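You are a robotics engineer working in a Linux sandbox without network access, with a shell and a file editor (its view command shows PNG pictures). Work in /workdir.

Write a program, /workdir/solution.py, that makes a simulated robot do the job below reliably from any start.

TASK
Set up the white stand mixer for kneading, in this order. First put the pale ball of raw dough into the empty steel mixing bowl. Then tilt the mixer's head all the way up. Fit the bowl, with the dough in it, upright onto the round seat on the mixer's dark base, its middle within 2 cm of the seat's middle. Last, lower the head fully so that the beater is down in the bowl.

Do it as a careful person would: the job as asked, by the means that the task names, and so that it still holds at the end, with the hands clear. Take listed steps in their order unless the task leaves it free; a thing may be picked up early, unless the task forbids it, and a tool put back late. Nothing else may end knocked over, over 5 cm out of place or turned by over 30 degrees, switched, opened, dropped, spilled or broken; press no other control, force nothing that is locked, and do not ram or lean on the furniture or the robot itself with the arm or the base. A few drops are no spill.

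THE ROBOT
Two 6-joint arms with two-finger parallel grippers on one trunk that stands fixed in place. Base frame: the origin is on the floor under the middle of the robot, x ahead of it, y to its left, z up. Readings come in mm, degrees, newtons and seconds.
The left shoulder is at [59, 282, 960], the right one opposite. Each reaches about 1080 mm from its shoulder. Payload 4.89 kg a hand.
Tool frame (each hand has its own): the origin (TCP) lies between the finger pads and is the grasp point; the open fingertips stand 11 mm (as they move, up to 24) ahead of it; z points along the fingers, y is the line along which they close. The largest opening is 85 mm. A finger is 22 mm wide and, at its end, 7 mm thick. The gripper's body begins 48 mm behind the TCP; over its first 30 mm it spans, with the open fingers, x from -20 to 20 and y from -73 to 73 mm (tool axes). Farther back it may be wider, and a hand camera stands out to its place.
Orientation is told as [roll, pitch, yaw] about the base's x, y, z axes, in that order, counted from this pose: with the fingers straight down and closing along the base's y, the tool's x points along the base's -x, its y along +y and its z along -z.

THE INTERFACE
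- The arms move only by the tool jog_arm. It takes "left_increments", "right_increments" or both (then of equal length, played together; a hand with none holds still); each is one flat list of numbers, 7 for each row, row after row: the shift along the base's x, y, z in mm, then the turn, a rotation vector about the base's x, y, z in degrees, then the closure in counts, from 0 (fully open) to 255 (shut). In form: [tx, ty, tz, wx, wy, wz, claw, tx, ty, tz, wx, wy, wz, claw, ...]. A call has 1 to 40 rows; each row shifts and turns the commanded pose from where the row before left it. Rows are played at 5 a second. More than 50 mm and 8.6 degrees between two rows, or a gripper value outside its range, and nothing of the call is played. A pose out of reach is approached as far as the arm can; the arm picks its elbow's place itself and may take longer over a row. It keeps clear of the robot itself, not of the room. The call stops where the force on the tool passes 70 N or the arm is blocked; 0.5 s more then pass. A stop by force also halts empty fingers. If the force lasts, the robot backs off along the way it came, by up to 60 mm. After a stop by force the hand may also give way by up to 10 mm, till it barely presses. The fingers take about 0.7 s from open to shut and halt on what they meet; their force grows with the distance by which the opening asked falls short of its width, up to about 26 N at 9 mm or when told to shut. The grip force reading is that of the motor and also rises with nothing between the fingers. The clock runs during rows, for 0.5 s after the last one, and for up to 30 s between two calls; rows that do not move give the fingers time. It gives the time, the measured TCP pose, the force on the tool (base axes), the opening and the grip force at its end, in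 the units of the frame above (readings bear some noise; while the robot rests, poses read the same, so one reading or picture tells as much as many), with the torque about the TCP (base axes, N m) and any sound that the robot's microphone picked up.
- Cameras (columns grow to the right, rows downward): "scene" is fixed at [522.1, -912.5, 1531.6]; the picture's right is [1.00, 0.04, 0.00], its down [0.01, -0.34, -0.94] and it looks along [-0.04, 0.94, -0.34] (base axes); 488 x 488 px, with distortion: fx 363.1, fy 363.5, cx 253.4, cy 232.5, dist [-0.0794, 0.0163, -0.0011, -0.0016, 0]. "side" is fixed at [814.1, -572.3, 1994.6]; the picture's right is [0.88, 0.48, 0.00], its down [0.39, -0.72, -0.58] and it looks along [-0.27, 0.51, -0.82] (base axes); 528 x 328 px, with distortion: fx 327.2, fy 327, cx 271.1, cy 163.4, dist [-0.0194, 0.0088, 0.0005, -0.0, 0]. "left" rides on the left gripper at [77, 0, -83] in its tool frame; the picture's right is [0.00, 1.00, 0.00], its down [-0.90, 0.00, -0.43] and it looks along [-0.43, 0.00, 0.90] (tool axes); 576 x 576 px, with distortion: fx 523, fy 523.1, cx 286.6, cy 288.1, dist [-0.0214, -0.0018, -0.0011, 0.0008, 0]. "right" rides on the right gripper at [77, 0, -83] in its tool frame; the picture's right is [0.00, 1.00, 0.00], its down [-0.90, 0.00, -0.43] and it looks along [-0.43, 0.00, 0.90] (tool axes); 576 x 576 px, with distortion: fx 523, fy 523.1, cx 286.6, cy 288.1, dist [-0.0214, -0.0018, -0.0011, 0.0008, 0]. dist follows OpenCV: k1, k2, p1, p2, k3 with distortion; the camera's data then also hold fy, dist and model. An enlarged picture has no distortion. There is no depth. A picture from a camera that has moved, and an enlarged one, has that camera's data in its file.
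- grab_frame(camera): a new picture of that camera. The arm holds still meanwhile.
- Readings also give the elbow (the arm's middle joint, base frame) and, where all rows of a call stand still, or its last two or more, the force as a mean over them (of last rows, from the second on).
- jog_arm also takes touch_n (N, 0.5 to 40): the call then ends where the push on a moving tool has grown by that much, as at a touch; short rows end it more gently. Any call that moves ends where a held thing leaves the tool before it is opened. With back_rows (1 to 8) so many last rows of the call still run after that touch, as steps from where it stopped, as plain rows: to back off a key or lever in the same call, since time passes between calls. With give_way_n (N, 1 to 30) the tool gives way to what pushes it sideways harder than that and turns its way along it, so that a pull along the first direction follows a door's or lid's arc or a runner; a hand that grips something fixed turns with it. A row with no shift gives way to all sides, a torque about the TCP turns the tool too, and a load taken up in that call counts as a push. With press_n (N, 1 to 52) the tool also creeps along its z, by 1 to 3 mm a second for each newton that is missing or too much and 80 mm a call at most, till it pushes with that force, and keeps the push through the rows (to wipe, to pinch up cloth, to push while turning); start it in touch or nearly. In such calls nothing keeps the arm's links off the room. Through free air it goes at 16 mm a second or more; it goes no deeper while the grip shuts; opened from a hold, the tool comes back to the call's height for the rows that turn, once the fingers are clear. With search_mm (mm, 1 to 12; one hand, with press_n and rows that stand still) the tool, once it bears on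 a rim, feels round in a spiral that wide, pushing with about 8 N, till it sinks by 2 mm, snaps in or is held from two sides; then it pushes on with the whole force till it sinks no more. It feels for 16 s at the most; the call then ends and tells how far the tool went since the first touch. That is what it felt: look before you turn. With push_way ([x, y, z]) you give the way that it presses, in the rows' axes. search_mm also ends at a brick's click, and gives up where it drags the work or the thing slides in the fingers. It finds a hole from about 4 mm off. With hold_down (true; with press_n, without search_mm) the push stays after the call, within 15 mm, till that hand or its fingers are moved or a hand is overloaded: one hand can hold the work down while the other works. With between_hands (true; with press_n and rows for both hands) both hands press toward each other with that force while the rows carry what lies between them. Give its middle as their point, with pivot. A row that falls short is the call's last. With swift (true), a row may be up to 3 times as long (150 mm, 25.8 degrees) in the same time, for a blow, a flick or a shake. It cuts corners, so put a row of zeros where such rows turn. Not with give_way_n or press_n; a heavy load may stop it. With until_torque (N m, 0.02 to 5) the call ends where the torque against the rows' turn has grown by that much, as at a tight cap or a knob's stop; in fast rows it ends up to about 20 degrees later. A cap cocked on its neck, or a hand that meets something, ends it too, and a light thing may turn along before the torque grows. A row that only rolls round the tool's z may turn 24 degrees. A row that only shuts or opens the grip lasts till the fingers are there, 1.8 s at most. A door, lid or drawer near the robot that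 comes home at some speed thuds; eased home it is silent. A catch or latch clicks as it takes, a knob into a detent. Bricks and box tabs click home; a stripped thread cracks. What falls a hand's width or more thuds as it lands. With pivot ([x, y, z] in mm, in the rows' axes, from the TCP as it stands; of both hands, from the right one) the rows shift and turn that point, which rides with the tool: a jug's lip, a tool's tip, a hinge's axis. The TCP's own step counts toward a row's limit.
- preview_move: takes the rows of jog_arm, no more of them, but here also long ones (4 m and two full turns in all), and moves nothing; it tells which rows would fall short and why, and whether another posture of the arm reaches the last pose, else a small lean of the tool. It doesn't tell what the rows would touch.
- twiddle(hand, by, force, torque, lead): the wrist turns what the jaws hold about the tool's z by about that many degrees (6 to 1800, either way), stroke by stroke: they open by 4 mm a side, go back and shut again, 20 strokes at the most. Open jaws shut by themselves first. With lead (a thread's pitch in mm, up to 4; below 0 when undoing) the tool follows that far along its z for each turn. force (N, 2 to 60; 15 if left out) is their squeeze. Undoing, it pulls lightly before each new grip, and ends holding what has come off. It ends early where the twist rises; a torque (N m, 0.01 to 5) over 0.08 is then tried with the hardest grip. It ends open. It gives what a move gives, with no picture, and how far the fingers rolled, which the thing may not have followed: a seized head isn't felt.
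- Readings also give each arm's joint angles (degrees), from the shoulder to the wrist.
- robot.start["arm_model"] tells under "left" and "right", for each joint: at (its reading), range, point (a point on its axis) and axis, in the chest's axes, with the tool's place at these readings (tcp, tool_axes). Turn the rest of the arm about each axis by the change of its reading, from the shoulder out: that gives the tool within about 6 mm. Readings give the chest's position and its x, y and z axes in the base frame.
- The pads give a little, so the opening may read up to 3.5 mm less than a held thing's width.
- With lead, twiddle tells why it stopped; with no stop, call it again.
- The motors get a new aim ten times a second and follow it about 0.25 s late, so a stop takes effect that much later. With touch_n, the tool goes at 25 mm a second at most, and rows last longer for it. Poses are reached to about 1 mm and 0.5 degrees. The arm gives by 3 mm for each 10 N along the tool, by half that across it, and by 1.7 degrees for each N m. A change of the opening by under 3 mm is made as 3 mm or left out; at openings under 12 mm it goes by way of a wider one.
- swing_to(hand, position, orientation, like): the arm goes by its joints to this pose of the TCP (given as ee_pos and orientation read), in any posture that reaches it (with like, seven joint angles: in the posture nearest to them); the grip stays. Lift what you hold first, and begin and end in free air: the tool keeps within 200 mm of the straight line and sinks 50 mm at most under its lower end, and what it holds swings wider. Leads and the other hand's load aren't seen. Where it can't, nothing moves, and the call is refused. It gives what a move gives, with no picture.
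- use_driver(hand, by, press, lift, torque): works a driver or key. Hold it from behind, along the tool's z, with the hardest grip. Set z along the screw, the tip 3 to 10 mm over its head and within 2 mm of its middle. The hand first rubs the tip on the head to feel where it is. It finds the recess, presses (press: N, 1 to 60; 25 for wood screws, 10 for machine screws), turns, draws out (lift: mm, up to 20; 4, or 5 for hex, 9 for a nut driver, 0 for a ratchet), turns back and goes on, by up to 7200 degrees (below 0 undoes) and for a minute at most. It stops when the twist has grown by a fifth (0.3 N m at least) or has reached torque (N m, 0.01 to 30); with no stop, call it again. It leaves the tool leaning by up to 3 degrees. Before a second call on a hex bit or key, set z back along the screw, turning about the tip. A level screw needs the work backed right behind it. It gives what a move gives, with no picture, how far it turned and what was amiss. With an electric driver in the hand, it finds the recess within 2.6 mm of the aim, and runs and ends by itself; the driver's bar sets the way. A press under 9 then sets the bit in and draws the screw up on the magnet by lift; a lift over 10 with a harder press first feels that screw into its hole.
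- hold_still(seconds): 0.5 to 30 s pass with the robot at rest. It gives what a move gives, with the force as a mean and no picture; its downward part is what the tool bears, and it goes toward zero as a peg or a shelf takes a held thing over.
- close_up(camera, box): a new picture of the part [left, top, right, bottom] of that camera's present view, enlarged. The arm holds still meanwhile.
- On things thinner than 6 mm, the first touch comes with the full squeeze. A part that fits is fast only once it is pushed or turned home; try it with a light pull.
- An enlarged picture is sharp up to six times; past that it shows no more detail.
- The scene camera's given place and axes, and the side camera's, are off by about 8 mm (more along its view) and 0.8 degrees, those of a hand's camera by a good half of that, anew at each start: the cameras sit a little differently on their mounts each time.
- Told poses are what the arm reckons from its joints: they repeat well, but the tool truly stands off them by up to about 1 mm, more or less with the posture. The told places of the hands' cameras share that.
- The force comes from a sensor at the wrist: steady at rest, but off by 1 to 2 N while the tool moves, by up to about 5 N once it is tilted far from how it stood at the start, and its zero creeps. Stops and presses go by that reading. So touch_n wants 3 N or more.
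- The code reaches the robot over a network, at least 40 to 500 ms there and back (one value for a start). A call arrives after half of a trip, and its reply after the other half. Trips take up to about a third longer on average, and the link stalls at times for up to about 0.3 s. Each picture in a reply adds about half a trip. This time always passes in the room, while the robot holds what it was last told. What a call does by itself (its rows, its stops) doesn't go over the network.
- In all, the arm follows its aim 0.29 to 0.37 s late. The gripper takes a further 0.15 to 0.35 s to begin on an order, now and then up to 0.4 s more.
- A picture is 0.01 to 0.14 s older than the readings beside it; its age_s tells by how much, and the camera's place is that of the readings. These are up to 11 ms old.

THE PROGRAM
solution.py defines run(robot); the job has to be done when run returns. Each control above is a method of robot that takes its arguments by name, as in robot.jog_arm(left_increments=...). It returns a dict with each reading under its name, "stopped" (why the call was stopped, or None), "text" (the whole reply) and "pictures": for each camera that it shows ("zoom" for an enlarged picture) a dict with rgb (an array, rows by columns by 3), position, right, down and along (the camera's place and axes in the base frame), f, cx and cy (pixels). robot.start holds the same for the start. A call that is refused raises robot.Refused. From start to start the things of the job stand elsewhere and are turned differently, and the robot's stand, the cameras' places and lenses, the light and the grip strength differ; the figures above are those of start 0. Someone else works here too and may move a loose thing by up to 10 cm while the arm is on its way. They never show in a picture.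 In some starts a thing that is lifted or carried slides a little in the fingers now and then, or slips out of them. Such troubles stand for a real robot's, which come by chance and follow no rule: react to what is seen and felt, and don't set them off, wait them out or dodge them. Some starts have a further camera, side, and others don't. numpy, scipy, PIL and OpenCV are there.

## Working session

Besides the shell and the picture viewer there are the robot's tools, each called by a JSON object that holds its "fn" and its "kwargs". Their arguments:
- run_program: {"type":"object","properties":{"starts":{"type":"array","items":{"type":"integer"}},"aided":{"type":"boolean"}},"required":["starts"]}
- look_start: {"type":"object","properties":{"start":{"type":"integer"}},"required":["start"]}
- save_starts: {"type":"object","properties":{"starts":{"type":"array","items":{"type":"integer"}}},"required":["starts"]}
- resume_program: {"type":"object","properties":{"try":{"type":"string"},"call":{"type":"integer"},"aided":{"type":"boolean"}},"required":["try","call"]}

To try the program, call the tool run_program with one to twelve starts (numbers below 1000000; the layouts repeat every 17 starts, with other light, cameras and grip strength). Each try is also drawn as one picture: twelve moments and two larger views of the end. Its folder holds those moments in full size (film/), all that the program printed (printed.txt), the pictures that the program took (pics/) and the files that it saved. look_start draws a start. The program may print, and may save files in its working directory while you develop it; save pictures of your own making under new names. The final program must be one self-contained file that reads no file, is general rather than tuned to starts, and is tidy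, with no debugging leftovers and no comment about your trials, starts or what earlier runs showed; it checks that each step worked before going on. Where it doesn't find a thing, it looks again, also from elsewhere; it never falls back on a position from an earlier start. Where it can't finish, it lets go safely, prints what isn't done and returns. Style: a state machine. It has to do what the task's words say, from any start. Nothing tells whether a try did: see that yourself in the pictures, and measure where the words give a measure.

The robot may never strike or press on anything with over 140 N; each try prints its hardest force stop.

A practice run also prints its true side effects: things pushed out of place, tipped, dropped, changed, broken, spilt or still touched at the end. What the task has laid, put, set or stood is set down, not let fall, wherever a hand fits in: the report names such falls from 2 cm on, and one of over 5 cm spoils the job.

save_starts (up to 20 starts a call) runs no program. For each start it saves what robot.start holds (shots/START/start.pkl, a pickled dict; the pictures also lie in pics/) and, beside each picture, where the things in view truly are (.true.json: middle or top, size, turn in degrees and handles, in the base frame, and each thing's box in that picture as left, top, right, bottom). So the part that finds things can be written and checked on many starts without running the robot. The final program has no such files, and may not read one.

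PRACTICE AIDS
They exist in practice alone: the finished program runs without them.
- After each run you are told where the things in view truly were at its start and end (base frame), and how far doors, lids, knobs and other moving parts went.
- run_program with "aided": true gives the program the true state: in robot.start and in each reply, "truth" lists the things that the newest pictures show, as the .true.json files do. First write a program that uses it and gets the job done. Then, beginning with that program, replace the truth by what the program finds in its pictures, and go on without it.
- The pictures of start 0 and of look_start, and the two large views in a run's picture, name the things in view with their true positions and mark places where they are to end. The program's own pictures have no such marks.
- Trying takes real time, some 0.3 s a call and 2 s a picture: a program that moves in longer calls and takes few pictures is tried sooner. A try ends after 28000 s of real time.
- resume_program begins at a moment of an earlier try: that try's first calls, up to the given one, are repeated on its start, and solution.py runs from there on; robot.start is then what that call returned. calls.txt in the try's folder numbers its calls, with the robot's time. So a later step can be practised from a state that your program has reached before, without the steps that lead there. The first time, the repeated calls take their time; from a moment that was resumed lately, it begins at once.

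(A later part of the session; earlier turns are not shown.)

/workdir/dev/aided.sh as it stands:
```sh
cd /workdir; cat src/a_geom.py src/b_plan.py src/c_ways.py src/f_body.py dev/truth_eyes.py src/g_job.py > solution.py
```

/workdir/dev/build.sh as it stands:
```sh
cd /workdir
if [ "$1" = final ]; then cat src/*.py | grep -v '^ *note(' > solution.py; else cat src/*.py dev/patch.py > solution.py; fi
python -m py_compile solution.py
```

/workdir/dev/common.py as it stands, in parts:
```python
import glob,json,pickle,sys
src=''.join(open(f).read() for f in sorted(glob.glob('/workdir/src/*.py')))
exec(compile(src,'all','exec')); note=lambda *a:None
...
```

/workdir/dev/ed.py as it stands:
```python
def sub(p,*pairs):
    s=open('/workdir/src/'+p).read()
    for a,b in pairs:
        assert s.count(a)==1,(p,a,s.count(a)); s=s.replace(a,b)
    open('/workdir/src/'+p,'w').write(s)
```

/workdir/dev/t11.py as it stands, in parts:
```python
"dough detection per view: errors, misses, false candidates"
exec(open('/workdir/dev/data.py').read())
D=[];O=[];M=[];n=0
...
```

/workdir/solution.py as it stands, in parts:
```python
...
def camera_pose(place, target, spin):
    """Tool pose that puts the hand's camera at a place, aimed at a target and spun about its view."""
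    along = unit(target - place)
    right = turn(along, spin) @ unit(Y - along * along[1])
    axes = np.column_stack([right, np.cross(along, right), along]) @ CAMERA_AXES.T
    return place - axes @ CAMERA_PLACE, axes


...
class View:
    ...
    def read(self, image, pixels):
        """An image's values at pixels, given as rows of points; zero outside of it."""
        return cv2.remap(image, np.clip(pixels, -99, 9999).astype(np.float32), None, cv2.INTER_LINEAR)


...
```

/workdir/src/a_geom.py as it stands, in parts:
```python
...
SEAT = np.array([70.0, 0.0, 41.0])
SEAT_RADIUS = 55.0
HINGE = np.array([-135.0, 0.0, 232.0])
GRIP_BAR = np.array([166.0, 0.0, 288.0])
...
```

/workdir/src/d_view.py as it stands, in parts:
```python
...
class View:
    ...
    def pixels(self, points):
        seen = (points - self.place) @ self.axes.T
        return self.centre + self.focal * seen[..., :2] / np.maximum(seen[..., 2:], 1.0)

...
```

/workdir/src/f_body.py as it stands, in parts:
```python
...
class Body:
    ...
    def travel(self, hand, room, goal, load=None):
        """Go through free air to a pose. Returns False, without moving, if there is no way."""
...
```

```bash
cd /workdir; cat src/f_body.py src/g_scene.py
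```

```text
# ---------------------------------------------------------------- moving

FAST, STEADY, GENTLE, SLOW = (38.0, 7.0), (22.0, 4.5), (12.0, 2.5), (5.0, 1.5)


def counts(gap):
    """The closure that gives an opening."""
    return float(np.clip(255 - 3 * gap, 0, 255))


def paced(poses, pace):
    """One pose for each row along a way, easing at its ends and corners."""
    places = np.array([p for p, _ in poses])
    turns = Rotation.from_matrix([a for _, a in poses])
    steps = np.diff(places, axis=0)
    legs = 1e-3 + np.maximum(np.linalg.norm(steps, axis=1) / pace[0],
                             np.degrees((turns[1:] * turns[:-1].inv()).magnitude()) / pace[1])
    marks = np.concatenate([[0], np.cumsum(legs)])
    bends = np.linalg.norm(np.diff(steps / legs[:, None], axis=0), axis=1) > 12
    easy = marks[np.concatenate([[True], bends, [True]])]
    at = [0.0]
    while at[-1] < marks[-1]:
        at.append(min(marks[-1], at[-1] + min(1.0, 7 / pace[0] + 0.5 * np.abs(easy - at[-1]).min())))
    return list(zip(np.column_stack([np.interp(at, marks, column) for column in places.T]),
                    Slerp(marks, turns)(at).as_matrix()))


class Body:
    """The robot's hands: their readings, what they were last told, and moves along poses."""

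    def __init__(self, robot):
        self.robot = robot
        self.readings = dict(robot.start)
        self.arms = {hand: Arm(robot.start, hand) for hand in HANDS}
        self.aim = {hand: self.pose(hand) for hand in HANDS}
        self.closure = {hand: counts(self.gap(hand)) for hand in HANDS}
        self.trail = {hand: [] for hand in HANDS}

    def pose(self, hand):
        turned = Rotation.from_euler("xyz", self.readings[hand + "_orientation"], degrees=True)
        return np.array(self.readings[hand + "_ee_pos"], float), turned.as_matrix() @ TOOL_DOWN

    def gap(self, hand):
        return self.readings[hand + "_finger_gap"]

    def force(self, hand):
        return np.array(self.readings[hand + "_ft_force"], float)

    def holds(self, hand):
        return self.gap(hand) > 2 and self.readings[hand + "_grip_force"] > 2.5

    def balls(self, hand):
        q = np.delete(self.readings[hand + "_joint angles"], 2)[None]
        centres, radii = self.arms[hand].balls(q, gripper(self.gap(hand)))
        return centres[0], radii

    def clearance(self, hand, room):
        centres, radii = self.balls(hand)
        return (room.distance(centres) - radii).min()

    def picture(self, camera):
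        return self.robot.grab_frame(camera=camera)["pictures"][camera]

    def rows(self, hand, poses):
        return {hand + "_increments": [float(value) for (p, a), (q, b) in zip([self.aim[hand], *poses], poses)
                                       for value in (*(q - p), *turn_between(a, b), self.closure[hand])]}

    def can_follow(self, hand, poses):
        """Ask the robot whether a hand would get along poses."""
        poses = paced([self.aim[hand], *poses], FAST)
        picks = np.unique(np.linspace(1, len(poses) - 1, 40).round().astype(int))
        reply = self.robot.preview_move(**self.rows(hand, [poses[index] for index in picks]))
        note("PREVIEW", reply["text"]) if "fall short" in reply["text"] else None
        return "fall short" not in reply["text"]

    def play(self, hand, poses, **options):
        """Play one row to each pose. Returns why the robot stopped early, or None."""
        for first in range(0, len(poses), 40):
            batch = poses[first:first + 40]
            self.readings.update(self.robot.jog_arm(**self.rows(hand, batch), **options))
            stop = self.readings["stopped"]
            if stop:
                note("STOP", stop[:60] if "as much as" in stop else stop, self.pose(hand)[0], batch[-1][0], self.force(hand), self.gap(hand))
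                reached = np.argmin([np.linalg.norm(place - self.pose(hand)[0]) for place, _ in batch])
                batch = [*batch[:reached], self.pose(hand)]
            self.aim[hand] = batch[-1]
            self.trail[hand] += batch
            if stop:
                return stop
        return None

    def miss(self, hand):
        """How far a hand is from its aim, a degree counted as 1.5 mm."""
        (place, axes), (goal, goal_axes) = self.pose(hand), self.aim[hand]
        return max(np.linalg.norm(goal - place), 1.5 * np.linalg.norm(turn_between(axes, goal_axes)))

    def move(self, hand, poses, pace=STEADY, **options):
        """Go along poses, and make up once for a small miss at their end."""
        for way in (poses, poses[-1:]):
            stop = self.play(hand, paced([self.aim[hand], *way], pace)[1:], **options)
            allowed = 3 + 0.4 * np.linalg.norm(self.force(hand))
            if not stop and self.miss(hand) > allowed:
                stop = self.play(hand, [self.aim[hand]] * 3)
            if stop:
                raise Trouble(f"the {hand} hand stopped on its way: {stop}")
            miss = self.miss(hand)
            if miss <= allowed:
                return
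            note("MISS", miss, self.pose(hand)[0], self.aim[hand][0], self.force(hand), self.readings[hand + "_joint angles"], self.readings["text"][-300:] if miss > 12 else "")
            self.aim[hand] = self.pose(hand)
            if miss > 40:
                break
        if miss > 12:
            raise Trouble(f"the {hand} hand fell short of its aim")

    def feel(self, hand, goal, force):
        """Move slowly and straight until the push has grown by a force. Returns whether that ended the move."""
        start, line = self.aim[hand][0], unit(goal[0] - self.aim[hand][0])
        touched = self.play(hand, paced([self.aim[hand], goal], SLOW)[1:], touch_n=force)
        if touched:
            self.aim[hand] = start + line * ((self.pose(hand)[0] - start) @ line), goal[1]
        return bool(touched)

    def ease_off(self, hand, empty):
        """Stop pushing on what the hand holds."""
        for _ in range(5):
            if np.linalg.norm(self.force(hand) - empty) < 5:
                return
            self.play(hand, densify([self.aim[hand], self.pose(hand)], 4, 1.5)[1:] + [self.pose(hand)])

    def set_gap(self, hand, gap):
        if abs(self.closure[hand] - counts(gap)) > 1:
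            self.closure[hand] = counts(gap)
            self.play(hand, [self.aim[hand]])

    def resting_force(self, hand):
        self.play(hand, [self.aim[hand]] * 4)
        return self.force(hand)

    def room_for(self, hand, room):
        """The room with the other arm in it."""
        centres, radii = self.balls(other(hand))
        return replace(room, balls=(centres[1::2], radii[1::2] + 30))

    def travel(self, hand, room, goal, load=None):
        """Go through free air to a pose. Returns False, without moving, if there is no way."""
        tool = gripper(self.gap(hand))
        for seed in range(3):
            way = free_way(self.arms[hand], self.room_for(hand, room), self.aim[hand], goal,
                           tool if load is None else np.vstack([tool, load]), seed)
            if way is None:
                break
            if self.can_follow(hand, way[1:]):
                self.move(hand, way[1:], FAST if load is None else STEADY)
                return True
        return False


def other(hand):
    return HANDS[1 - HANDS.index(hand)]



# ---------------------------------------------------------------- looking

UNSEEN_ROOM = Room(edge=500.0, posts=((5540.0, 0.0, 5000.0, 1300.0),))

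# Rounds of the left camera's place, target and spin for a survey; the right camera's are mirrored.
SURVEY_ROUNDS = ((((400, 300, 1530), (720, 330, 930), 0), ((400, 330, 1540), (830, 30, 1020), 30)),
                 (((420, 190, 1590), (740, 60, 930), 0), ((420, 520, 1520), (860, 330, 950), 20)),
                 (((330, 220, 1440), (900, 120, 1000), 0), ((380, 420, 1560), (620, 120, 920), 45)))

# Rounds of the left and right camera's side, rise and distance as seen from a thing.
MIXER_STANCES = (((135, 35, 620), (215, 35, 620)), ((165, 25, 560), (245, 45, 620)))
BOWL_STANCES = (((130, 86, 400), (240, 50, 440)), ((100, 55, 420), (200, 80, 420)), ((170, 50, 450), (270, 60, 450)))
DOUGH_STANCES = ((180, 70, 380), (250, 60, 420), (120, 60, 420))


class Scene:
    """What the robot knows of the things on the counter, and its ways of looking at them."""

    def __init__(self, body):
        self.body = body
        self.cameras = Cameras()
        self.room = UNSEEN_ROOM
        self.dough = None
        self.dough_in_bowl = False

    def know(self, **things):
        self.room = replace(self.room, **things)

    def off_seat(self):
        return np.linalg.norm((self.room.bowl.foot - self.room.mixer.place(SEAT))[:2])

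    def shoot(self, hand):
        return View(self.body.picture(hand), hand, self.body.gap(hand), self.body.balls(other(hand)),
                    self.cameras.mounts[HANDS.index(hand)])

    def aim_camera(self, hand, target, side, rise, distance):
        """Bring a hand's camera as near as may be to a stance, aimed at a target. Returns whether it got there."""
        options = sorted(itertools.product(range(-90, 91, 15), (0, -10, 10, -20, 20, -30), (0, -60, 60, 130, 200),
                                           (0, -35, 35, -90, 90, -135, 135)),
                         key=lambda o: (abs(o[0]) * math.cos(math.radians(rise)) + 1.5 * abs(o[1])
                                        + 0.2 * abs(o[2]) + 0.25 * abs(o[3])))[:1200]
        poses = []
        for more_side, more_rise, farther, spin in options:
            up = math.radians(min(rise + more_rise, 88))
            place = target + (distance + farther) * (math.cos(up) * heading(side + more_side) + math.sin(up) * Z)
            poses.append(camera_pose(place, target, spin))
        arm = self.body.arms[hand]
        q = postures(arm, poses)
        good = (self.body.room_for(hand, self.room).clearance(arm, q, gripper(OPEN)) > 45) & (arm.slack(q) > 8)
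        self.body.set_gap(hand, OPEN)
        return any(self.body.travel(hand, self.room, poses[index]) for index in np.flatnonzero(good)[:60:10])

    def rounds_of_views(self, target, stances):
        """More and more pictures of a target, two at a time; the hand that is farther out moves first."""
        views = []
        for pair in stances:
            for hand in sorted(HANDS, key=lambda h: -self.body.pose(h)[0][0]):
                if self.aim_camera(hand, target, *pair[HANDS.index(hand)]):
                    views.append(self.shoot(hand))
            if views:
                yield views

    def park(self, hand, target):
        """Take a hand out of the other's way, its camera on a target."""
        place = np.array([370.0, 590.0, 1440.0]) * self.body.arms[hand].mirror
        self.body.set_gap(hand, OPEN)
        if not any(self.body.travel(hand, self.room, camera_pose(place, target, spin)) for spin in (0, 30, -30)):
            raise Trouble(f"the {hand} hand has no way back")

    def settle(self, views, *finds):
        self.room = fit(views, self.room, (12, 9, 7, 5, 4, 4), finds, self.cameras)
        self.cameras.accept()
        note("settled", self.room, self.cameras.mounts)

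    def survey(self):
        """Find everything anew."""
        views = []
        for stances in SURVEY_ROUNDS:
            for hand in sorted(HANDS, key=lambda h: -self.body.pose(h)[0][0]):
                mirror = self.body.arms[hand].mirror
                self.body.set_gap(hand, OPEN)
                for place, target, spin in stances:
                    if self.body.travel(hand, self.room, camera_pose(place * mirror, target * mirror, spin * mirror[1])):
                        views.append(self.shoot(hand))
            missing = self.read_survey(views)
            if missing == "dough":
                self.look_at_bowl()
            if not missing or missing == "dough" and self.dough_in_bowl:
                return
        raise Trouble(f"the {missing} is not seen")

    def read_survey(self, views):
        """Take in what the views of a survey show. Returns the first thing that they lack, or None."""
        edge = find_edge(views) if self.room is UNSEEN_ROOM else self.room.edge
        if edge is None:
            return "counter"
        mixer = find_mixer(views, replace(self.room, edge=edge))
        if mixer is None:
            return "mixer"
        bowl = find_bowl(views, replace(self.room, edge=edge, mixer=mixer))
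        if bowl is None:
            return "bowl"
        unmoved = self.room.bowl and np.linalg.norm(bowl.foot - self.room.bowl.foot) < 25
        self.room = Room(edge, mixer, bowl)
        self.settle(views, mixer_outline, rim_outline)
        self.know(posts=find_posts(views, self.room))
        if not unmoved:
            self.know(bowl=replace(self.room.bowl, ear=find_ear(views, self.room)[0]))
        self.dough = find_dough(views, self.room)
        self.dough_in_bowl = bowl_yellowness(views, self.room) > DOUGH_TINT or (self.dough_in_bowl and not self.dough)
        note("survey", self.room, self.dough, self.dough_in_bowl)
        return None if self.dough or self.dough_in_bowl else "dough"

    def look_at_mixer(self, with_bowl=False):
        """Find the mixer and its head's tilt anew, and, if asked, the bowl on it."""
        mixer = self.room.mixer
        for views in self.rounds_of_views(mixer.place(np.array([40, 0, 170 + 1.2 * mixer.tilt])), MIXER_STANCES):
            mixer = find_mixer(views, self.room)
            bowl = mixer and find_bowl(views, replace(self.room, mixer=mixer)) if with_bowl else self.room.bowl
            if mixer and bowl:
                self.know(mixer=mixer, bowl=bowl)
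                self.settle(views, *(mixer_outline, rim_outline)[:1 + with_bowl])
                return
        raise Trouble("the mixer or its bowl is not seen")

    def look_at_bowl(self, with_ear=False):
        """Find the bowl anew from above, see whether the dough is in it and, if asked, where its ear is."""
        seen = False
        for views in self.rounds_of_views(self.room.bowl.foot + 110 * Z, BOWL_STANCES):
            bowl = find_bowl(views, self.room)
            if bowl:
                seen = True
                self.know(bowl=bowl)
                self.settle(views, rim_outline)
                self.dough_in_bowl = bowl_yellowness(views, self.room) > DOUGH_TINT
                ear, sure = find_ear(views, self.room)
                note("ear", ear, sure, "yellow", bowl_yellowness(views, self.room) * 100)
                if sure or with_ear:
                    self.know(bowl=replace(self.room.bowl, ear=ear))
                if sure or not with_ear:
                    return
        if not seen:
            raise Trouble("the bowl is not seen")

    def check_mixer(self, views):
        """Make sure that the views do not show the mixer somewhere else than it is thought to be."""
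        before, now = self.room.mixer, find_mixer(views, self.room)
        note("check mixer", now and np.array(astuple(now)) - astuple(before))
        if now and max(np.linalg.norm(now.place(spot) - before.place(spot)) for spot in (SEAT, HINGE)) > 16:
            self.know(mixer=now)
            raise Trouble("the mixer has been moved")

    def follow_bowl(self, views, hand):
        """Find the bowl in the views, or else with a free hand's camera. Returns how far it has moved."""
        before, bowl = self.room.bowl, find_bowl(views, self.room)
        for pair in BOWL_STANCES[1:]:
            if not bowl and self.aim_camera(hand, before.foot + 110 * Z, *pair[HANDS.index(hand)]):
                bowl = find_bowl([self.shoot(hand)], self.room)
        if not bowl:
            raise Trouble("the bowl is not seen")
        self.know(bowl=bowl)
        note("follow bowl", self.room, bowl.foot - before.foot)
        return np.linalg.norm(bowl.foot - before.foot)

    def follow_dough(self, hand):
        """Find the dough from where a hand is, or else from elsewhere. Returns how far it has moved."""
        before, dough = self.dough, find_dough([self.shoot(hand)], self.room)
        for stance in DOUGH_STANCES:
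            if not dough and self.aim_camera(hand, before.place, *stance):
                dough = find_dough([self.shoot(hand)], self.room)
        if not dough:
            raise Trouble("the dough is not seen")
        self.dough = dough
        note("follow dough", dough, dough.place - before.place)
        return np.linalg.norm(dough.place - before.place)
```

```bash
cd /workdir; cat src/d_view.py src/e1_fit.py; cat dev/fault.py dev/patch.py dev/sum.py
```

```text
# ---------------------------------------------------------------- pictures

def corners(*spans):
    return np.array(list(itertools.product(*spans)), float)


class View:
    """A picture of a hand's camera, freed of distortion, with the robot's own parts masked out.

    The mount is the camera's shift and turn against its told place, in its own axes.
    """

    def __init__(self, picture, hand, gap, other_arm, mount):
        self.hand, self.mount = hand, mount
        self.focal = np.array([picture["f"], picture["fy"]])
        self.centre = np.array([picture["cx"], picture["cy"]])
        self.told_place = np.array(picture["position"], float)
        self.told_axes = np.array([picture["right"], picture["down"], picture["along"]], float)
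        lens = np.array([[self.focal[0], 0, self.centre[0]], [0, self.focal[1], self.centre[1]], [0, 0, 1]])
        rgb = cv2.undistort(np.ascontiguousarray(picture["rgb"]), lens, np.array(picture["dist"], float))
        rgb = cv2.GaussianBlur(rgb.astype(np.float32), (0, 0), 0.9)
        self.colour = np.log(rgb + 10)
        self.light = np.log(rgb.mean(2) + 20)
        self.free = self.unhidden(gap, other_arm)

    @property
    def place(self):
        return self.told_place + self.mount[:3] @ self.told_axes

    @property
    def axes(self):
        return Rotation.from_rotvec(self.mount[3:], degrees=True).as_matrix().T @ self.told_axes

    def pixels(self, points):
        seen = (points - self.place) @ self.axes.T
        return self.centre + self.focal * seen[..., :2] / np.maximum(seen[..., 2:], 1.0)

    def rays(self, pixels):
        flat = (pixels - self.centre) / self.focal
        return np.concatenate([flat, np.ones_like(flat[..., :1])], -1) @ self.axes

    def at_height(self, pixels, z):
        rays = self.rays(pixels)
        return self.place + rays * (z - self.place[2]) / np.minimum(rays[..., 2:], -1e-3)

    def unhidden(self, gap, other_arm):
        free = np.zeros(self.light.shape, np.float32)
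        free[6:-6, 6:-6] = 1
        for side in (-1, 1):
            tip = 27 - 13 * gap / 85
            for part in (corners((-13, 13), (gap / 2 - 3, gap / 2 + 11), (-30, tip)),
                         corners((-21, 21), (gap / 2 + 3, gap / 2 + 22), (-40, tip - 34)),
                         corners((-21, 21), (gap / 2 - 5, 75), (-60, tip - 52))):
                seen = (part * [1, side, 1] - CAMERA_PLACE) @ CAMERA_AXES
                outline = cv2.convexHull((self.centre + self.focal * seen[:, :2] / seen[:, 2:]).astype(np.int32))
                cv2.fillConvexPoly(free, outline, 0)
        for centre, radius in zip(*other_arm):
            depth = (centre - self.place) @ self.axes[2]
            if depth > 1.5 * radius:
                spread = np.linalg.norm(centre - self.place) / depth
                cv2.circle(free, [int(c) for c in self.pixels(centre)], int(self.focal[0] * spread * (radius + 6) / depth),
                           0, -1)
        return free

    def read(self, image, pixels):
        """An image's values at pixels, given as rows of points; zero outside of it."""
        return cv2.remap(image, np.clip(pixels, -99, 9999).astype(np.float32), None, cv2.INTER_LINEAR)


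# ---------------------------------------------------------------- fitting shapes to pictures

DARK, STEEL, LIGHT = -1, 0, 1
EDGE_NOISE = 3.0


class Solid:
    """A convex piece of a thing, as the cameras see it."""

    def __init__(self, rides_on, tone, *points):
        self.rides_on, self.tone, self.points = rides_on, tone, np.vstack(points)
        self.faces = np.unique(ConvexHull(self.points).equations.round(5), axis=0)

    def frame(self, room):
        return (room.bowl.foot, np.eye(3)) if self.rides_on == "bowl" else room.mixer.frame(self.rides_on == "head")


def disc(centre, radius, first=X, second=Y, count=20):
    angles = np.linspace(0, 2 * np.pi, count, endpoint=False)[:, None]
    return centre + radius * (np.cos(angles) * first + np.sin(angles) * second)


def slab(back, front, half, cut, heights):
    """Corners of an upright block whose upright edges are cut off."""
    return np.vstack([corners((back, front), (cut - half, half - cut), heights),
                      corners((back + cut, front - cut), (-half, half), heights)])


def mirrored(points):
    return np.vstack([points, np.array(points) * [1, -1, 1]])


MIXER_SOLIDS = (
    Solid("body", DARK, slab(-172, 172, 124, 25.5, (5.5, 23.5)), slab(-162, 162, 114, 25.5, (35.5,))),  # base
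    Solid("body", LIGHT, disc([70, 0, 36], 55.3), disc([70, 0, 38], 55.3)),  # seat
    Solid("body", DARK, slab(-156.5, -39, 54.5, 9, (36,)), slab(-150.5, -39, 53, 9, (223,))),  # column
    Solid("head", LIGHT, mirrored([(-133, 60, 231), (-169, 53, 270), (-164, 55, 347), (-151, 64.5, 337),
                                   (74.5, 63.5, 337), (91, 56.5, 347.5), (140, 46, 305), (126.5, 64, 302.5),
                                   (135.5, 53, 230.5), (112.5, 62, 233.5)])),  # shell
    Solid("head", DARK, *(disc([70, 0, height], 44, count=12) for height in (206.5, 229))),  # beater's collar
    Solid("head", DARK, *(disc([-86, side, 287], 33.5, X, Z, 12) for side in (60, 65))),  # dial
    Solid("head", DARK, mirrored(disc(GRIP_BAR + 30 * Y, 5, X, Z, 8))),  # grip bar and its two legs
    *(Solid("head", DARK, *(disc(GRIP_BAR + [back, side, 0], 5, Y, Z, 8) for back in (-34, 0))) for side in (-34, 34)),
)
BOWL_SOLID = Solid("bowl", STEEL, *(disc(height * Z, radius, count=16) for radius, height in BOWL_WALL[[1, 3, 4, 6]]))


def solids_in(room):
    return (MIXER_SOLIDS if room.mixer else ()) + ((BOWL_SOLID,) if room.bowl else ())


def first_hit(view, room, pixels):
    """For each pixel, the number of the nearest solid (-1 for none) and its depth."""
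    rays = view.rays(pixels)
    numbers, depths = np.full(len(rays), -1), np.full(len(rays), np.inf)
    for number, solid in enumerate(solids_in(room)):
        origin, axes = solid.frame(room)
        rates = rays @ (axes @ solid.faces[:, :3].T) + 1e-12
        reach = -(solid.faces[:, :3] @ ((view.place - origin) @ axes) + solid.faces[:, 3]) / rates
        enter, leave = np.where(rates < 0, reach, 0).max(1), np.where(rates > 0, reach, np.inf).min(1)
        hit = (enter < leave) & (enter < depths)
        numbers[hit], depths[hit] = number, enter[hit]
    return numbers, depths


def in_sight(view, room, points, slack=8.0):
    """Which points are in the picture, with no solid and no part of the robot before them."""
    pixels = view.pixels(points)
    depths = (points - view.place) @ view.axes[2]
    return (view.read(view.free, pixels[None])[0] > 0.99) & (first_hit(view, room, pixels)[1] > depths - slack)


def mixer_outline(view, room):
    """Visible points on the outlines of the mixer's solids, with normals in the picture, tones and carriers."""
    points, normals, numbers = [], [], []
    for number, solid in enumerate(MIXER_SOLIDS):
        origin, axes = solid.frame(room)
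        placed = origin + solid.points @ axes.T
        if ((placed - view.place) @ view.axes[2]).min() < 30:
            continue
        pixels = view.pixels(placed)
        ring = cv2.convexHull(pixels.astype(np.float32), returnPoints=False)[:, 0]
        ring = np.append(ring, ring[0])
        sides = np.diff(pixels[ring], axis=0)
        marks = np.concatenate([[0], np.cumsum(np.linalg.norm(sides, axis=1))])
        at = np.arange(2, marks[-1], 7 if marks[-1] > 250 else 4)
        points.append(np.column_stack([np.interp(at, marks, column) for column in placed[ring].T]))
        normals.append(unit(sides[np.searchsorted(marks, at) - 1])[:, ::-1] * [1, -1])
        numbers.append(np.full(len(at), number))
    if not points:
        return np.zeros((0, 3)), np.zeros((0, 2)), np.zeros(0), np.zeros(0, str)
    points, normals, numbers = np.vstack(points), np.vstack(normals), np.concatenate(numbers)
    tones = np.array([solid.tone for solid in solids_in(room)] + [9])
    pixels = view.pixels(points)
    inside, outside = (first_hit(view, room, pixels + shift * normals)[0] for shift in (-2.5, 2.5))
    keep = (inside == numbers) & (tones[outside] != tones[numbers]) & (view.read(view.free, pixels[None])[0] > 0.99)
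    carriers = np.array([solid.rides_on for solid in MIXER_SOLIDS])
    return points[keep], normals[keep], tones[numbers[keep]], carriers[numbers[keep]]


def rim_outline(view, room):
    """The same for the bowl's rim."""
    angles = np.arange(0, 360, 3.0)
    points, ahead = (room.bowl.ring(RIM_RADIUS, RIM_HEIGHT, angles + more) for more in (0, 1))
    keep = in_sight(view, replace(room, bowl=None), points)
    normals = unit(view.pixels(ahead[keep]) - view.pixels(points[keep]))[:, ::-1] * [1, -1]
    return points[keep], normals, np.full(keep.sum(), STEEL), np.full(keep.sum(), "bowl")


def edges_near(view, pixels, normals, tones, reach):
    """Offset along each normal to the best edge that suits the tone inside, and how far to trust it (0 to 1)."""
    steps = np.arange(-reach - 2, reach + 3.0)
    lines = pixels[:, None] + steps[:, None] * normals[:, None]
    along = (normals[:, ::-1] * [1, -1])[:, None]
    profile = sum(view.read(view.light, lines + shift * along) for shift in (-2, 0, 2)) / 3
    free = view.read(view.free, lines) > 0.99
    slope = (profile[:, 2:] - profile[:, :-2]) / 2 * (free[:, 2:] & free[:, :-2])
    strength = np.where(tones[:, None] == STEEL, ndimage.gaussian_filter1d(np.abs(slope), 1.0, axis=1),
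                        np.maximum(-tones[:, None] * slope, 0))
    before, here, after = strength[:, :-2], strength[:, 1:-1], strength[:, 2:]
    trust = np.where((here >= before) & (here >= after), here ** 2 / (here ** 2 + 0.02 ** 2), 0)
    best = np.arange(len(pixels)), (trust * np.sqrt(here) * np.exp(-(steps[2:-2] / reach) ** 2)).argmax(1)
    fine = (after - before)[best] / np.maximum(2 * (2 * here - before - after)[best], 1e-6)
    return steps[2:-2][best[1]] + np.clip(fine, -0.5, 0.5), trust[best]


def edge_equations(view, room, outline, reach):
    """How each outline point moves with the unknowns of a fit, its offset from its edge, and its trust.

    The unknowns: the mixer's x, y, facing and tilt, the bowl's x and y, then the two cameras' mounts.
    """
    points, normals, tones, carriers = outline
    if not len(points):
        return np.zeros((0, 18)), np.zeros(0), np.zeros(0)
    seen = (points - view.place) @ view.axes.T
    nearness = np.clip(450 / np.median(seen[:, 2]), 1, 3)
    offsets, trust = edges_near(view, view.pixels(points), normals, tones, round(reach * nearness))
    across = normals * view.focal / seen[:, 2:]
    in_camera = np.column_stack([across, -(across * seen[:, :2]).sum(1) / seen[:, 2]])
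    pull = in_camera @ view.axes
    rows = np.zeros((len(points), 18))
    if room.mixer:
        mixer = room.mixer
        rows[:, :2] = pull[:, :2]
        rows[:, 2] = np.radians(np.cross(points - mixer.frame()[0], pull)[:, 2])
        rows[:, 3] = np.radians(np.cross(points - mixer.place(HINGE), pull) @ -mixer.sideways) * (carriers == "head")
    rows[:, 4:6] = pull[:, :2] * (carriers == "bowl")[:, None]
    rows[carriers == "bowl", :4] = 0
    first = 6 + 6 * HANDS.index(view.hand)
    rows[:, first:first + 6] = -np.hstack([in_camera, np.radians(np.cross(seen, in_camera))])
    return rows / nearness, offsets / nearness, trust


def fit(views, room, reaches, finds=(mixer_outline,), cameras=None):
    """Move the room's mixer or bowl until their outlines lie on edges; with cameras, refine their mounts too."""
    for reach in reaches:
        weights, pulls = np.diag(np.concatenate([[1e-3, 1e-3, 1e-2, 1e-2, 1e-3, 1e-3], np.zeros(12)])), np.zeros(18)
        for view, find in itertools.product(views, finds):
            rows, offsets, trust = edge_equations(view, room, find(view, room), reach)
            weighted = rows.T * trust / (1 + (3 * offsets / reach) ** 2) / EDGE_NOISE ** 2
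            weights, pulls = weights + weighted @ rows, pulls + weighted @ offsets
        if cameras:
            step = cameras.refine(weights, pulls)
        else:
            step = np.linalg.solve(weights[:6, :6], pulls[:6])
        if room.mixer:
            x, y, facing, tilt = np.array(astuple(room.mixer)) + step[:4]
            room = replace(room, mixer=Mixer(x, y, wrap(facing), float(np.clip(tilt, -2, HEAD_UP + 2))))
        if room.bowl:
            room = replace(room, bowl=replace(room.bowl, x=room.bowl.x + step[4], y=room.bowl.y + step[5]))
    return room


def support(views, room, find, reach=5):
    """How many points of an outline lie on an edge in the views, and how many there are."""
    found = total = 0.0
    for view in views:
        _, offsets, trust = edge_equations(view, room, find(view, room), reach)
        found, total = found + trust @ np.exp(-(2 * offsets / reach) ** 2), total + len(trust)
    return found, total


class Cameras:
    """How the hands' cameras truly sit on their mounts, learnt from the fits."""

    def __init__(self):
        self.mounts = np.zeros((2, 6))
        self.known = self.mounts.ravel().copy()
        self.sureness = self.learnt = np.diag(np.tile([2.5, 2.5, 5.0, 0.27, 0.27, 0.27], 2) ** -2.0)

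    def refine(self, weights, pulls):
        """One step of a fit with the mounts among its unknowns. Returns the step for the things."""
        weights[6:, 6:] += self.sureness
        pulls[6:] += self.sureness @ (self.known - self.mounts.ravel())
        step = np.linalg.solve(weights, pulls)
        self.mounts += step[6:].reshape(2, 6)
        self.learnt = np.linalg.inv(np.linalg.inv(weights)[6:, 6:])
        return step[:6]

    def accept(self):
        self.known, self.sureness = self.mounts.ravel().copy(), self.learnt

_play=Body.play; _F={'left':list(FAULTS)}
def _faulty(s,hand,poses,**o):
    names=[f.name for f in traceback.extract_stack()]
    for k,(where,share) in enumerate(_F['left']):
        if where in names and 'move' in names and len(poses)>14 and s.holds(hand):
            del _F['left'][k]; n=max(1,int(len(poses)*share)); stop=_play(s,hand,poses[:n],**o)
            c=s.closure[hand]; s.closure[hand]=counts(60); _play(s,hand,[s.aim[hand]]); s.closure[hand]=c; _play(s,hand,[s.aim[hand]])
            note('STOP INJECTED',where,s.pose(hand)[0]); return 'the held thing left the tool'
    return _play(s,hand,poses,**o)
Body.play=_faulty

import pickle,traceback
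np.set_printoptions(precision=1,suppress=True,linewidth=200)
_T={}; _N=[0]
def _true():
    t=_T; hd=t['stand mixer head']; f=bearing(np.array(hd['handles'][0])-hd['pivot']); c=np.array(hd['pivot'])+135*heading(f)
    b=t['mixer bowl']; p=np.array(b['centre']); e=bearing(np.array(b['handles'][0])-p); p=p-18.3*heading(e)
    return Mixer(c[0],c[1],f,hd['now']),Bowl(p[0],p[1],p[2]-75,e),np.array(t['ball of dough']['centre'])
def _f(x):
    if isinstance(x,(float,np.floating)): return round(float(x),1)
    if isinstance(x,Bowl): return np.array(astuple(x))
    if isinstance(x,Room):
        if not _T: return f'{np.array(astuple(x.mixer))} {np.array(astuple(x.bowl))}'
        m,b,d=_true(); return f'err m{wrap(np.array(astuple(x.mixer))-astuple(m))} b{wrap(np.array(astuple(x.bowl))-astuple(b))}'
    if isinstance(x,Patch): return f'dough {x.place-(_true()[2] if _T else 0)} {x.width:.0f}x{x.length:.0f} c{x.contrast:.2f} r{x.redness:.2f} {x.whole}'
    if isinstance(x,np.ndarray) and x.shape==(2,6): return ''
    return x
def note(*a):
    try: print(*[_f(x) for x in a],file=open('log.txt','a'))
    except Exception as e: print('note failed',repr(e),file=open('log.txt','a'))
def _picture(s,camera):
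    rep=s.robot.grab_frame(camera=camera); _N[0]+=1
    for t in (s.robot.start.get('truth',[]) if _N[0]==1 else [])+rep.get('truth',[]):
        k=t['name']+('_top' if 'top' in t else ''); o=_T.get(k); _T[k]=t
        if o and k in('ball of dough','mixer bowl','stand mixer','kettle') and np.linalg.norm(np.array(o['centre'])-t['centre'])>12: note('   moved',k,o['centre'],t['centre'],t.get('yaw'),t.get('tilt'),'shot',_N[0])
    p=dict(rep['pictures'][camera]); p.update(hand=camera,truth=dict(_T),fresh=[t['name'] for t in rep.get('truth',[])],readings={k:v for k,v in s.readings.items() if k not in('pictures','truth')},n=_N[0],by=[f.name for f in traceback.extract_stack()[-6:-2] if f.name!='<listcomp>'])
    pickle.dump(p,open('v%02d.pkl'%_N[0],'wb')); return p
Body.picture=_picture
_run=run
def run(robot):
    try: _run(robot)
    except Exception: note('CRASH',traceback.format_exc()[-900:])
"short summary of dev runs: sum.py RUNPREFIX"
import sys,glob,re,pickle
for d in sorted(glob.glob(f'/workdir/runs/{sys.argv[1]}*/')):
    L=[re.sub(r'\s+',' ',l.strip()).replace('[ ','[').replace(' ]',']') for l in open(d+'log.txt')]
    print('==',d.split('/')[-2],' '.join(l.split()[1][:6] for l in L if l.startswith('STATE')))
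    for l in L:
        if re.match(r'TROUBLE|CRASH|PREVIEW|MISS',l) or l.startswith('STOP') and 'tool change' not in l: print('  ',l[:170])
    g=lambda k,f:' '.join(f(l) for l in L if l.startswith(k))
    print('   ear',g('ear',lambda l:l.split()[1][:-2]+l.split()[2][0]+'/'+l.split()[4]),'| dough',g('dough weight',lambda l:' '.join(l.split()[2:5])),g('dough down',lambda l:l.split()[4]),'| bowl',g('bowl weight',lambda l:' '.join(l.split()[2:4])),'| off',g('bowl off',lambda l:l[9:-4]+']'),'| fb',g('follow bowl',lambda l:'%.0f'%sum(float(x)**2 for x in l[l.rindex('[')+1:-1].split())**.5),'| chk',max([max(abs(float(x)) for x in l[13:-1].split()[:2]) for l in L if l.startswith('check mixer [')],default=0),sum(l=='check mixer None' for l in L))
    if len(sys.argv)>2:
        o=0
        for f in sorted(glob.glob(d+'v*.pkl')):
            p=pickle.load(open(f,'rb'))
            if 'stand mixer beater' in p['fresh']:
                a=p['truth']['stand mixer beater']['now']; print('  ',p['n'],p['by'][-2][:7],p['by'][-1][:7],a,end='')
        print()
```

```bash
cd /workdir; cat src/e2_find.py
```

```text
# ---------------------------------------------------------------- finding things

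MAP_X, MAP_Y, MAP_STEP = (400, 1250), (-800, 800), 2.5
KETTLE_RINGS = ((89.0, TOP + 12), (60.0, TOP + 215))
KETTLE_RADIUS, KETTLE_TOP = 140.0, TOP + 245
LOAF_RADIUS, LOAF_TOP = 85.0, TOP + 105
CRUST_REDNESS, DOUGH_TINT = 0.095, 0.05


def top_map(z, step=MAP_STEP):
    x, y = np.meshgrid(np.arange(*MAP_X, step), np.arange(*MAP_Y, step), indexing="ij")
    return np.stack([x, y, np.full(x.shape, z)], -1)


def map_slopes(view, grid, blur=0.0):
    """The picture's slopes of brightness along x and y on a level map, and where that map is in the picture."""
    pixels = view.pixels(grid)
    flat = ndimage.gaussian_filter(view.read(view.light, pixels), blur)
    seen = ndimage.minimum_filter(view.read(view.free, pixels), 3 + 4 * int(blur)) > 0.99
    return *(slope * seen for slope in np.gradient(flat)), seen


def matched(image, pattern):
    return cv2.filter2D(image.astype(np.float32), -1, pattern.astype(np.float32), borderType=cv2.BORDER_CONSTANT)


def peaks(scores, size, count):
    found = np.argwhere(scores == ndimage.maximum_filter(scores, size))
    return [tuple(index) for index in found[np.argsort(-scores[tuple(found.T)])[:count]]]


def find_edge(views):
    """The x of the counter's front edge, the strongest long step up in brightness; None if there is none."""
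    grid = top_map(TOP)[:160]
    steps = 0
    for view in views:
        slope, _, seen = map_slopes(view, grid, 1.0)
        step = np.ma.median(np.ma.array(slope, mask=~seen), axis=1).filled(0) * (seen.sum(1) > 40)
        steps = steps + ndimage.gaussian_filter1d(np.maximum(step, 0) ** 1.5, 3.0)
    return grid[steps.argmax(), 0, 0] if np.max(steps) > 0.004 else None


def base_guesses(views, edge, count=5):
    """Places and turns at which the outline of the mixer's dark base suits the views best."""
    grid = top_map(TOP + 22, 5.0)
    along_x = along_y = 0
    for view in views:
        slope_x, slope_y, _ = map_slopes(view, grid, 1.2)
        size = np.hypot(slope_x, slope_y) + 0.04
        along_x, along_y = along_x + slope_x / size, along_y + slope_y / size
    around = np.stack(np.meshgrid(*[np.arange(-235, 236, 5.0)] * 2, [0], indexing="ij"), -1)[:, :, 0]
    turns, scores = range(0, 180, 6), []
    for facing in turns:
        outside = box_distance(around @ turn(Z, facing), (-147, -99, -999), (147, 99, 999)) - 25
        outward_x, outward_y = np.gradient(np.tanh(outside / 10))
        scores.append(matched(along_x, outward_x) + matched(along_y, outward_y))
    scores = np.array(scores) * (np.abs(grid[..., 0] - edge - COUNTER_DEPTH / 2) < COUNTER_DEPTH / 2 - 90)
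    return [(*grid[i, j, :2], turns[k]) for k, i, j in peaks(scores, (5, 13, 13), count)]


def merit(views, room, find, reach=5):
    found, total = support(views, room, find, reach)
    return found - 0.35 * total


def loose_support(views, room, find):
    """The support if each view may shift the thing a little, as its camera is not quite where it is told."""
    return np.sum([support([view], fit([view], room, (7, 5), [find]), find, 7) for view in views], axis=0)


def best_tilt(views, room):
    rooms = [replace(room, mixer=replace(room.mixer, tilt=tilt)) for tilt in np.arange(0, HEAD_UP + 1, 2.5)]
    return max(rooms, key=lambda option: merit(views, option, mixer_outline, 9))


def find_mixer(views, room):
    """The mixer, sought over the whole counter and where it was last seen; None if nothing suits."""
    guesses = [Mixer(x, y, facing + back, tilt) for x, y, facing in base_guesses(views, room.edge)
               for back in (0, 180) for tilt in (0, HEAD_UP)]
    rooms = [fit(views, Room(room.edge, guess), (18, 12, 8)) for guess in guesses + [room.mixer] if guess]
    rooms.sort(key=lambda option: -merit(views, option, mixer_outline, 8))
    rooms = [fit(views, best_tilt(views, option), (10, 7, 6)) for option in rooms[:2]]
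    best = max(rooms, key=lambda option: merit(views, option, mixer_outline, 8))
    found, total = loose_support(views, best, mixer_outline)
    return best.mixer if found > max(60, 0.42 * total) else None


def ring_scores(views, radius, z):
    """For each place of the level map, how well a ring round it lies on edges in the views."""
    grid = top_map(z)
    straight = diagonal = seen_by = 0
    for view in views:
        slope_x, slope_y, seen = map_slopes(view, grid)
        size = slope_x ** 2 + slope_y ** 2 + 0.025 ** 2
        straight, diagonal = straight + (slope_x ** 2 - slope_y ** 2) / size, diagonal + 2 * slope_x * slope_y / size
        seen_by = seen_by + seen
    half = int(radius / MAP_STEP) + 5
    x, y = np.mgrid[-half:half + 1, -half:half + 1] * MAP_STEP
    ring = np.exp(-((np.hypot(x, y) - radius) / 4.5) ** 2)
    twice = 2 * np.arctan2(y, x)
    votes = matched(straight, ring * np.cos(twice)) + matched(diagonal, ring * np.sin(twice))
    return votes / (matched(seen_by, ring) + 0.7 * ring.sum())


def over_base(mixer, points):
    local = mixer.local(points)
    return (np.abs(local[..., 0]) < 172) & (np.abs(local[..., 1]) < 124)


def find_bowl(views, room):
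    """The upright bowl, on the counter or on the mixer's base, by its rim; None if nothing suits."""
    grid, guesses = top_map(TOP), []
    on_base = over_base(room.mixer, grid)
    for z, there, count in ((TOP, ~on_base & (grid[..., 0] > room.edge), 4), (TOP + SEAT[2], on_base, 2)):
        scores = ring_scores(views, RIM_RADIUS, z + RIM_HEIGHT) * there
        guesses += [Bowl(*grid[index][:2], z, room.bowl.ear if room.bowl else 0.0) for index in peaks(scores, 9, count)]
    rooms = [fit(views, replace(room, bowl=guess), (9, 6, 5), finds=[rim_outline]) for guess in guesses]
    best = max(rooms, key=lambda option: merit(views, option, rim_outline, 8))
    found, total = loose_support(views, best, rim_outline)
    return best.bowl if found > max(30, 0.5 * total) else None


def ear_scores(views, room, angles):
    """For each bearing, how much speaks for a thin bar where the bowl's ear would be; 0 where that is hidden."""
    line = BOWL_EAR[:-1] + np.diff(BOWL_EAR, axis=0) * np.array([0.3, 0.55, 0.8])[:, None, None]
    scores = np.zeros(len(angles))
    points, ahead = (np.vstack([replace(room.bowl, ear=angle).ear_points(profile.reshape(-1, 2)) for angle in angles])
                     for profile in (line, line + unit(np.diff(BOWL_EAR, axis=0))))
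    for view in views:
        across = np.cross(ahead - points, unit(points - view.place))
        broadside = np.linalg.norm(across, axis=1)
        sides = []
        for side in (-1, 1):
            cut = points[:, None] + side * np.arange(2.0, 9.5)[:, None] * unit(across)[:, None]
            profile = view.read(view.light, view.pixels(cut))
            sides.append(np.abs(profile[:, 2:] - profile[:, :-2]).max(1))
        contrast = np.minimum(*sides)
        seen = in_sight(view, room, points, 0) & (np.hypot(*(points - room.bowl.foot)[:, :2].T) > RIM_RADIUS + 6)
        scores += (seen * broadside * (contrast / (contrast + 0.06) - 0.35)).reshape(len(angles), -1).sum(1)
    return scores


def find_ear(views, room):
    """The bearing of the bowl's ear, and whether the views leave no doubt of it."""
    angles = np.arange(-180, 180, 3.0)
    scores = ear_scores(views, room, angles)
    best = scores.argmax()
    rival = scores[np.abs(wrap(angles - angles[best])) > 20].max()
    return angles[best], scores[best] > max(0.8, rival + 0.8)


def find_posts(views, room):
    """Other things that stand on the counter, as upright cylinders (x, y, radius, top)."""
    grid = top_map(TOP)
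    apart = box_distance(room.mixer.local(grid), *BODY_BOXES[0]) > 70
    apart &= (np.linalg.norm(grid - room.bowl.foot, axis=-1) > 150) & (grid[..., 0] > room.edge + 60)
    base, lid = (ndimage.maximum_filter(ring_scores(views, *ring), 3) for ring in KETTLE_RINGS)
    scores = np.minimum(base, lid) * apart
    posts = [(*grid[index][:2], KETTLE_RADIUS, KETTLE_TOP) for index in peaks(scores, 9, 1) if scores[index] > 0.06]
    loaves = [patch for view in views for patch in yellow_patches(view, room, 60)
              if patch.redness > CRUST_REDNESS and patch.place[0] > room.edge + 60]
    if loaves:
        posts.append((*max(loaves, key=lambda patch: patch.steepness).place[:2], LOAF_RADIUS, LOAF_TOP))
    return tuple(posts)


def tints(view, room):
    """Brightness, yellowness and redness of each pixel against the counter's."""
    red, green, blue = cv2.split(cv2.GaussianBlur(view.colour, (0, 0), 1.5))
    tint = np.dstack([view.light, (red + green) / 2 - blue, red - green])
    grid = top_map(TOP, 12.0)
    points = grid[np.abs(grid[..., 0] - room.edge - COUNTER_DEPTH / 2) < COUNTER_DEPTH / 2 - 20]
    points = points[in_sight(view, room, points)]
    return tint - np.median(view.read(tint, view.pixels(points)[None])[0], axis=0) if len(points) > 20 else 0 * tint


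@dataclass(frozen=True)
class Patch:
    place: np.ndarray
    width: float
    length: float
    lengthwise: float
    redness: float
    contrast: float
    whole: bool
    steepness: float


def yellow_areas(view, room, tint):
    """Connected areas that are faintly yellow, strongly yellow, or yellow and in part overexposed."""
    pixels = np.stack(np.meshgrid(*(np.arange(n) for n in view.light.shape[::-1])), -1)
    over_counter = view.at_height(pixels, TOP)[..., 0] > room.edge + 4
    overexposed = view.colour[..., :2].min(2) > math.log(245)
    faint, strong = tint[..., 1] > 0.065, tint[..., 1] > 0.12
    bridged = cv2.morphologyEx(faint.astype(np.uint8), cv2.MORPH_CLOSE, np.ones((31, 31), np.uint8)) > 0
    for mask in (faint, strong, faint | overexposed, faint | overexposed & bridged):
        filled = ndimage.binary_fill_holes(ndimage.binary_closing(mask & over_counter, iterations=2))
        labels, _ = ndimage.label(ndimage.binary_opening(filled & (view.free > 0), iterations=5))
        for number in np.flatnonzero(np.bincount(labels.ravel())[1:] > 500) + 1:
            yield labels == number


def yellow_patches(view, room, height):
    """Bright things with a yellowish border outside the bowl, their outlines taken so high above their floor."""
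    tint = tints(view, room)
    for area in yellow_areas(view, room, tint):
        if np.median(tint[area, 2]) < CRUST_REDNESS:
            area &= tint[..., 0] > np.percentile(tint[area, 0], 80) - 0.45
        outline = max(cv2.findContours(area.astype(np.uint8), cv2.RETR_EXTERNAL, cv2.CHAIN_APPROX_NONE)[0],
                      key=cv2.contourArea)[:, 0].astype(float)
        middle = outline.mean(0)
        (solid,), (depth,) = first_hit(view, room, middle[None])
        if solid == len(MIXER_SOLIDS) or cv2.contourArea(outline.astype(np.float32)) < 400:
            continue
        floor = TOP if solid < 0 else (view.place + depth * view.rays(middle))[2]
        hull = cv2.convexHull(view.at_height(outline, floor + height)[:, :2].astype(np.float32))
        centre, sides, angle = cv2.minAreaRect(hull)
        border = outline + np.arange(-5, 6)[:, None, None] * max(1, len(outline) / 400) * unit(outline - middle)
        inner, outer = view.read(view.colour, border[[1, -2]])
        yellowness = np.median(view.read(tint, border[:7])[..., 1].max(0))
        if yellowness > 0.04 and min(sides) > 55 and centre[0] < room.edge + COUNTER_DEPTH - 30:
            yield Patch(np.array([*centre, floor + height]), min(sides), max(sides), angle + 90 * (sides[1] > sides[0]),
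                        redness=np.median(tint[area, 2]), contrast=np.percentile(np.abs(inner - outer).max(1), 35),
                        whole=in_sight(view, room, view.at_height(border[-1], floor + 2 * height), 20).all(),
                        steepness=-unit(view.rays(middle))[2])


def find_dough(views, room):
    """The dough outside the bowl: pale, yellowish and, unlike spilt flour, sharply outlined. None if not seen."""
    patches = [patch for view in views for patch in yellow_patches(view, room, 19)
               if patch.whole and patch.redness < CRUST_REDNESS and patch.contrast > 0.15
               and patch.width > 70 and patch.length < 200]
    return max(patches, default=None,
               key=lambda patch: patch.steepness + min(patch.contrast, 0.3) + min(patch.width, 108) / 60)


def bowl_yellowness(views, room):
    """How yellow the inside of the bowl looks; the steel takes on the colour of the dough in it."""
    points = np.vstack([room.bowl.ring(radius, RIM_HEIGHT, np.arange(0, 360, 12)) for radius in (25, 50, 75)])
    values = []
    for view in views:
        seen = points[in_sight(view, replace(room, bowl=None), points)]
        if len(seen) > 15:
            values += list(view.read(tints(view, room), view.pixels(seen)[None])[0, :, 1])
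    return np.median(values) if values else 0.0
```

```bash
cd /workdir; cat dev/ed.py; cat > dev/lint.py <<'E'
import ast,re,sys
s=open('/workdir/solution.py').read(); t=ast.parse(s)
for i,l in enumerate(s.split('\n'),1):
    if len(l)>120: print('long',i,len(l),l.strip()[:70])
names=[]
for n in ast.walk(t):
    if isinstance(n,(ast.FunctionDef,ast.ClassDef)): names.append(n.name)
    if isinstance(n,(ast.Import,ast.ImportFrom)): names+=[a.asname or a.name for a in n.names]
for n in t.body:
    if isinstance(n,ast.Assign): names+=[x.id for tg in n.targets for x in ast.walk(tg) if isinstance(x,ast.Name)]
for k in names:
    if len(re.findall(r'\b'+k+r'\b',s))<2 and not k.startswith('__'): print('unused',k)
for f in ast.walk(t):
    if isinstance(f,ast.FunctionDef):
        st={x.id for x in ast.walk(f) if isinstance(x,ast.Name) and isinstance(x.ctx,ast.Store)}|{a.arg for a in f.args.args}
        ld={x.id for x in ast.walk(f) if isinstance(x,ast.Name) and isinstance(x.ctx,ast.Load)}
        for k in st-ld-{'_','self'}: print('unused local',f.name,k)
print('blank3',len(re.findall(r'\n\n\n\n',s)),'lines',s.count('\n'))
E
sh dev/build.sh final; python dev/lint.py; grep -n -B3 '^# ----' solution.py | grep -v '^--' | cut -c1-60 | head -40
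```

```text
def sub(p,*pairs):
    s=open('/workdir/src/'+p).read()
    for a,b in pairs:
        assert s.count(a)==1,(p,a,s.count(a)); s=s.replace(a,b)
    open('/workdir/src/'+p,'w').write(s)
long 724 123 cv2.circle(free, [int(c) for c in self.pixels(centre)], int(self.focal
long 1423 121 if self.body.travel(hand, self.room, camera_pose(place * mirror, targe
unused SEAT_RADIUS
blank3 1 lines 1840
42-    """A step did not work out; the text says what was se
43-
44-
45:# -------------------------------------------------------
143-        return self.foot + profile[:, :1] * heading(self
144-
145-
146:# ------------------------------------------------------
305-        return gap
306-
307-
308:# ------------------------------------------------------
661-    return next(filter(None, plans), None)
662-
663-
664:# ------------------------------------------------------
730-        return cv2.remap(image, np.clip(pixels, -99, 999
731-
732-
733:# ------------------------------------------------------
933-        self.known, self.sureness = self.mounts.ravel().
934-
935-
936:# ------------------------------------------------------
1179-            values += list(view.read(tints(view, room),
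1180-    return np.median(values) if values else 0.0
1181-
1182:# -----------------------------------------------------
1339-
1340-
1341-
1342:# -----------------------------------------------------
1510-        return np.linalg.norm(dough.place - before.plac
1511-
1512-
1513:# -----------------------------------------------------
```

```bash
cd /workdir; cat > /tmp/e.py <<'E'
import sys; sys.path.insert(0,'/workdir/dev')
from ed import sub
sub('a_geom.py',('SEAT_RADIUS = 55.0\n',''))
sub('d_view.py',('''                spread = np.linalg.norm(centre - self.place) / depth
                cv2.circle(free, [int(c) for c in self.pixels(centre)], int(self.focal[0] * spread * (radius + 6) / depth),
                           0, -1)
''','''                size = self.focal[0] * (radius + 6) * np.linalg.norm(centre - self.place) / depth ** 2
                cv2.circle(free, [int(c) for c in self.pixels(centre)], int(size), 0, -1)
'''))
sub('g_scene.py',('''                    if self.body.travel(hand, self.room, camera_pose(place * mirror, target * mirror, spin * mirror[1])):
''','''                    pose = camera_pose(place * mirror, target * mirror, spin * mirror[1])
                    if self.body.travel(hand, self.room, pose):
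'''))
sub('f_body.py',('for seed in range(3):','for attempt in range(3):'),('np.vstack([tool, load]), seed)','np.vstack([tool, load]), attempt)'))
import re,glob
for k,f in enumerate(sorted(glob.glob('/workdir/src/*.py'))):
    s=open(f).read().strip('\n')+'\n'
    open(f,'w').write(s if k==0 else '\n\n'+s)
E
python /tmp/e.py; sh dev/build.sh final; python dev/lint.py; cp solution.py dev/final_v1.py; grep -n 'note(' solution.py
```

```text
blank3 0 lines 1839
```

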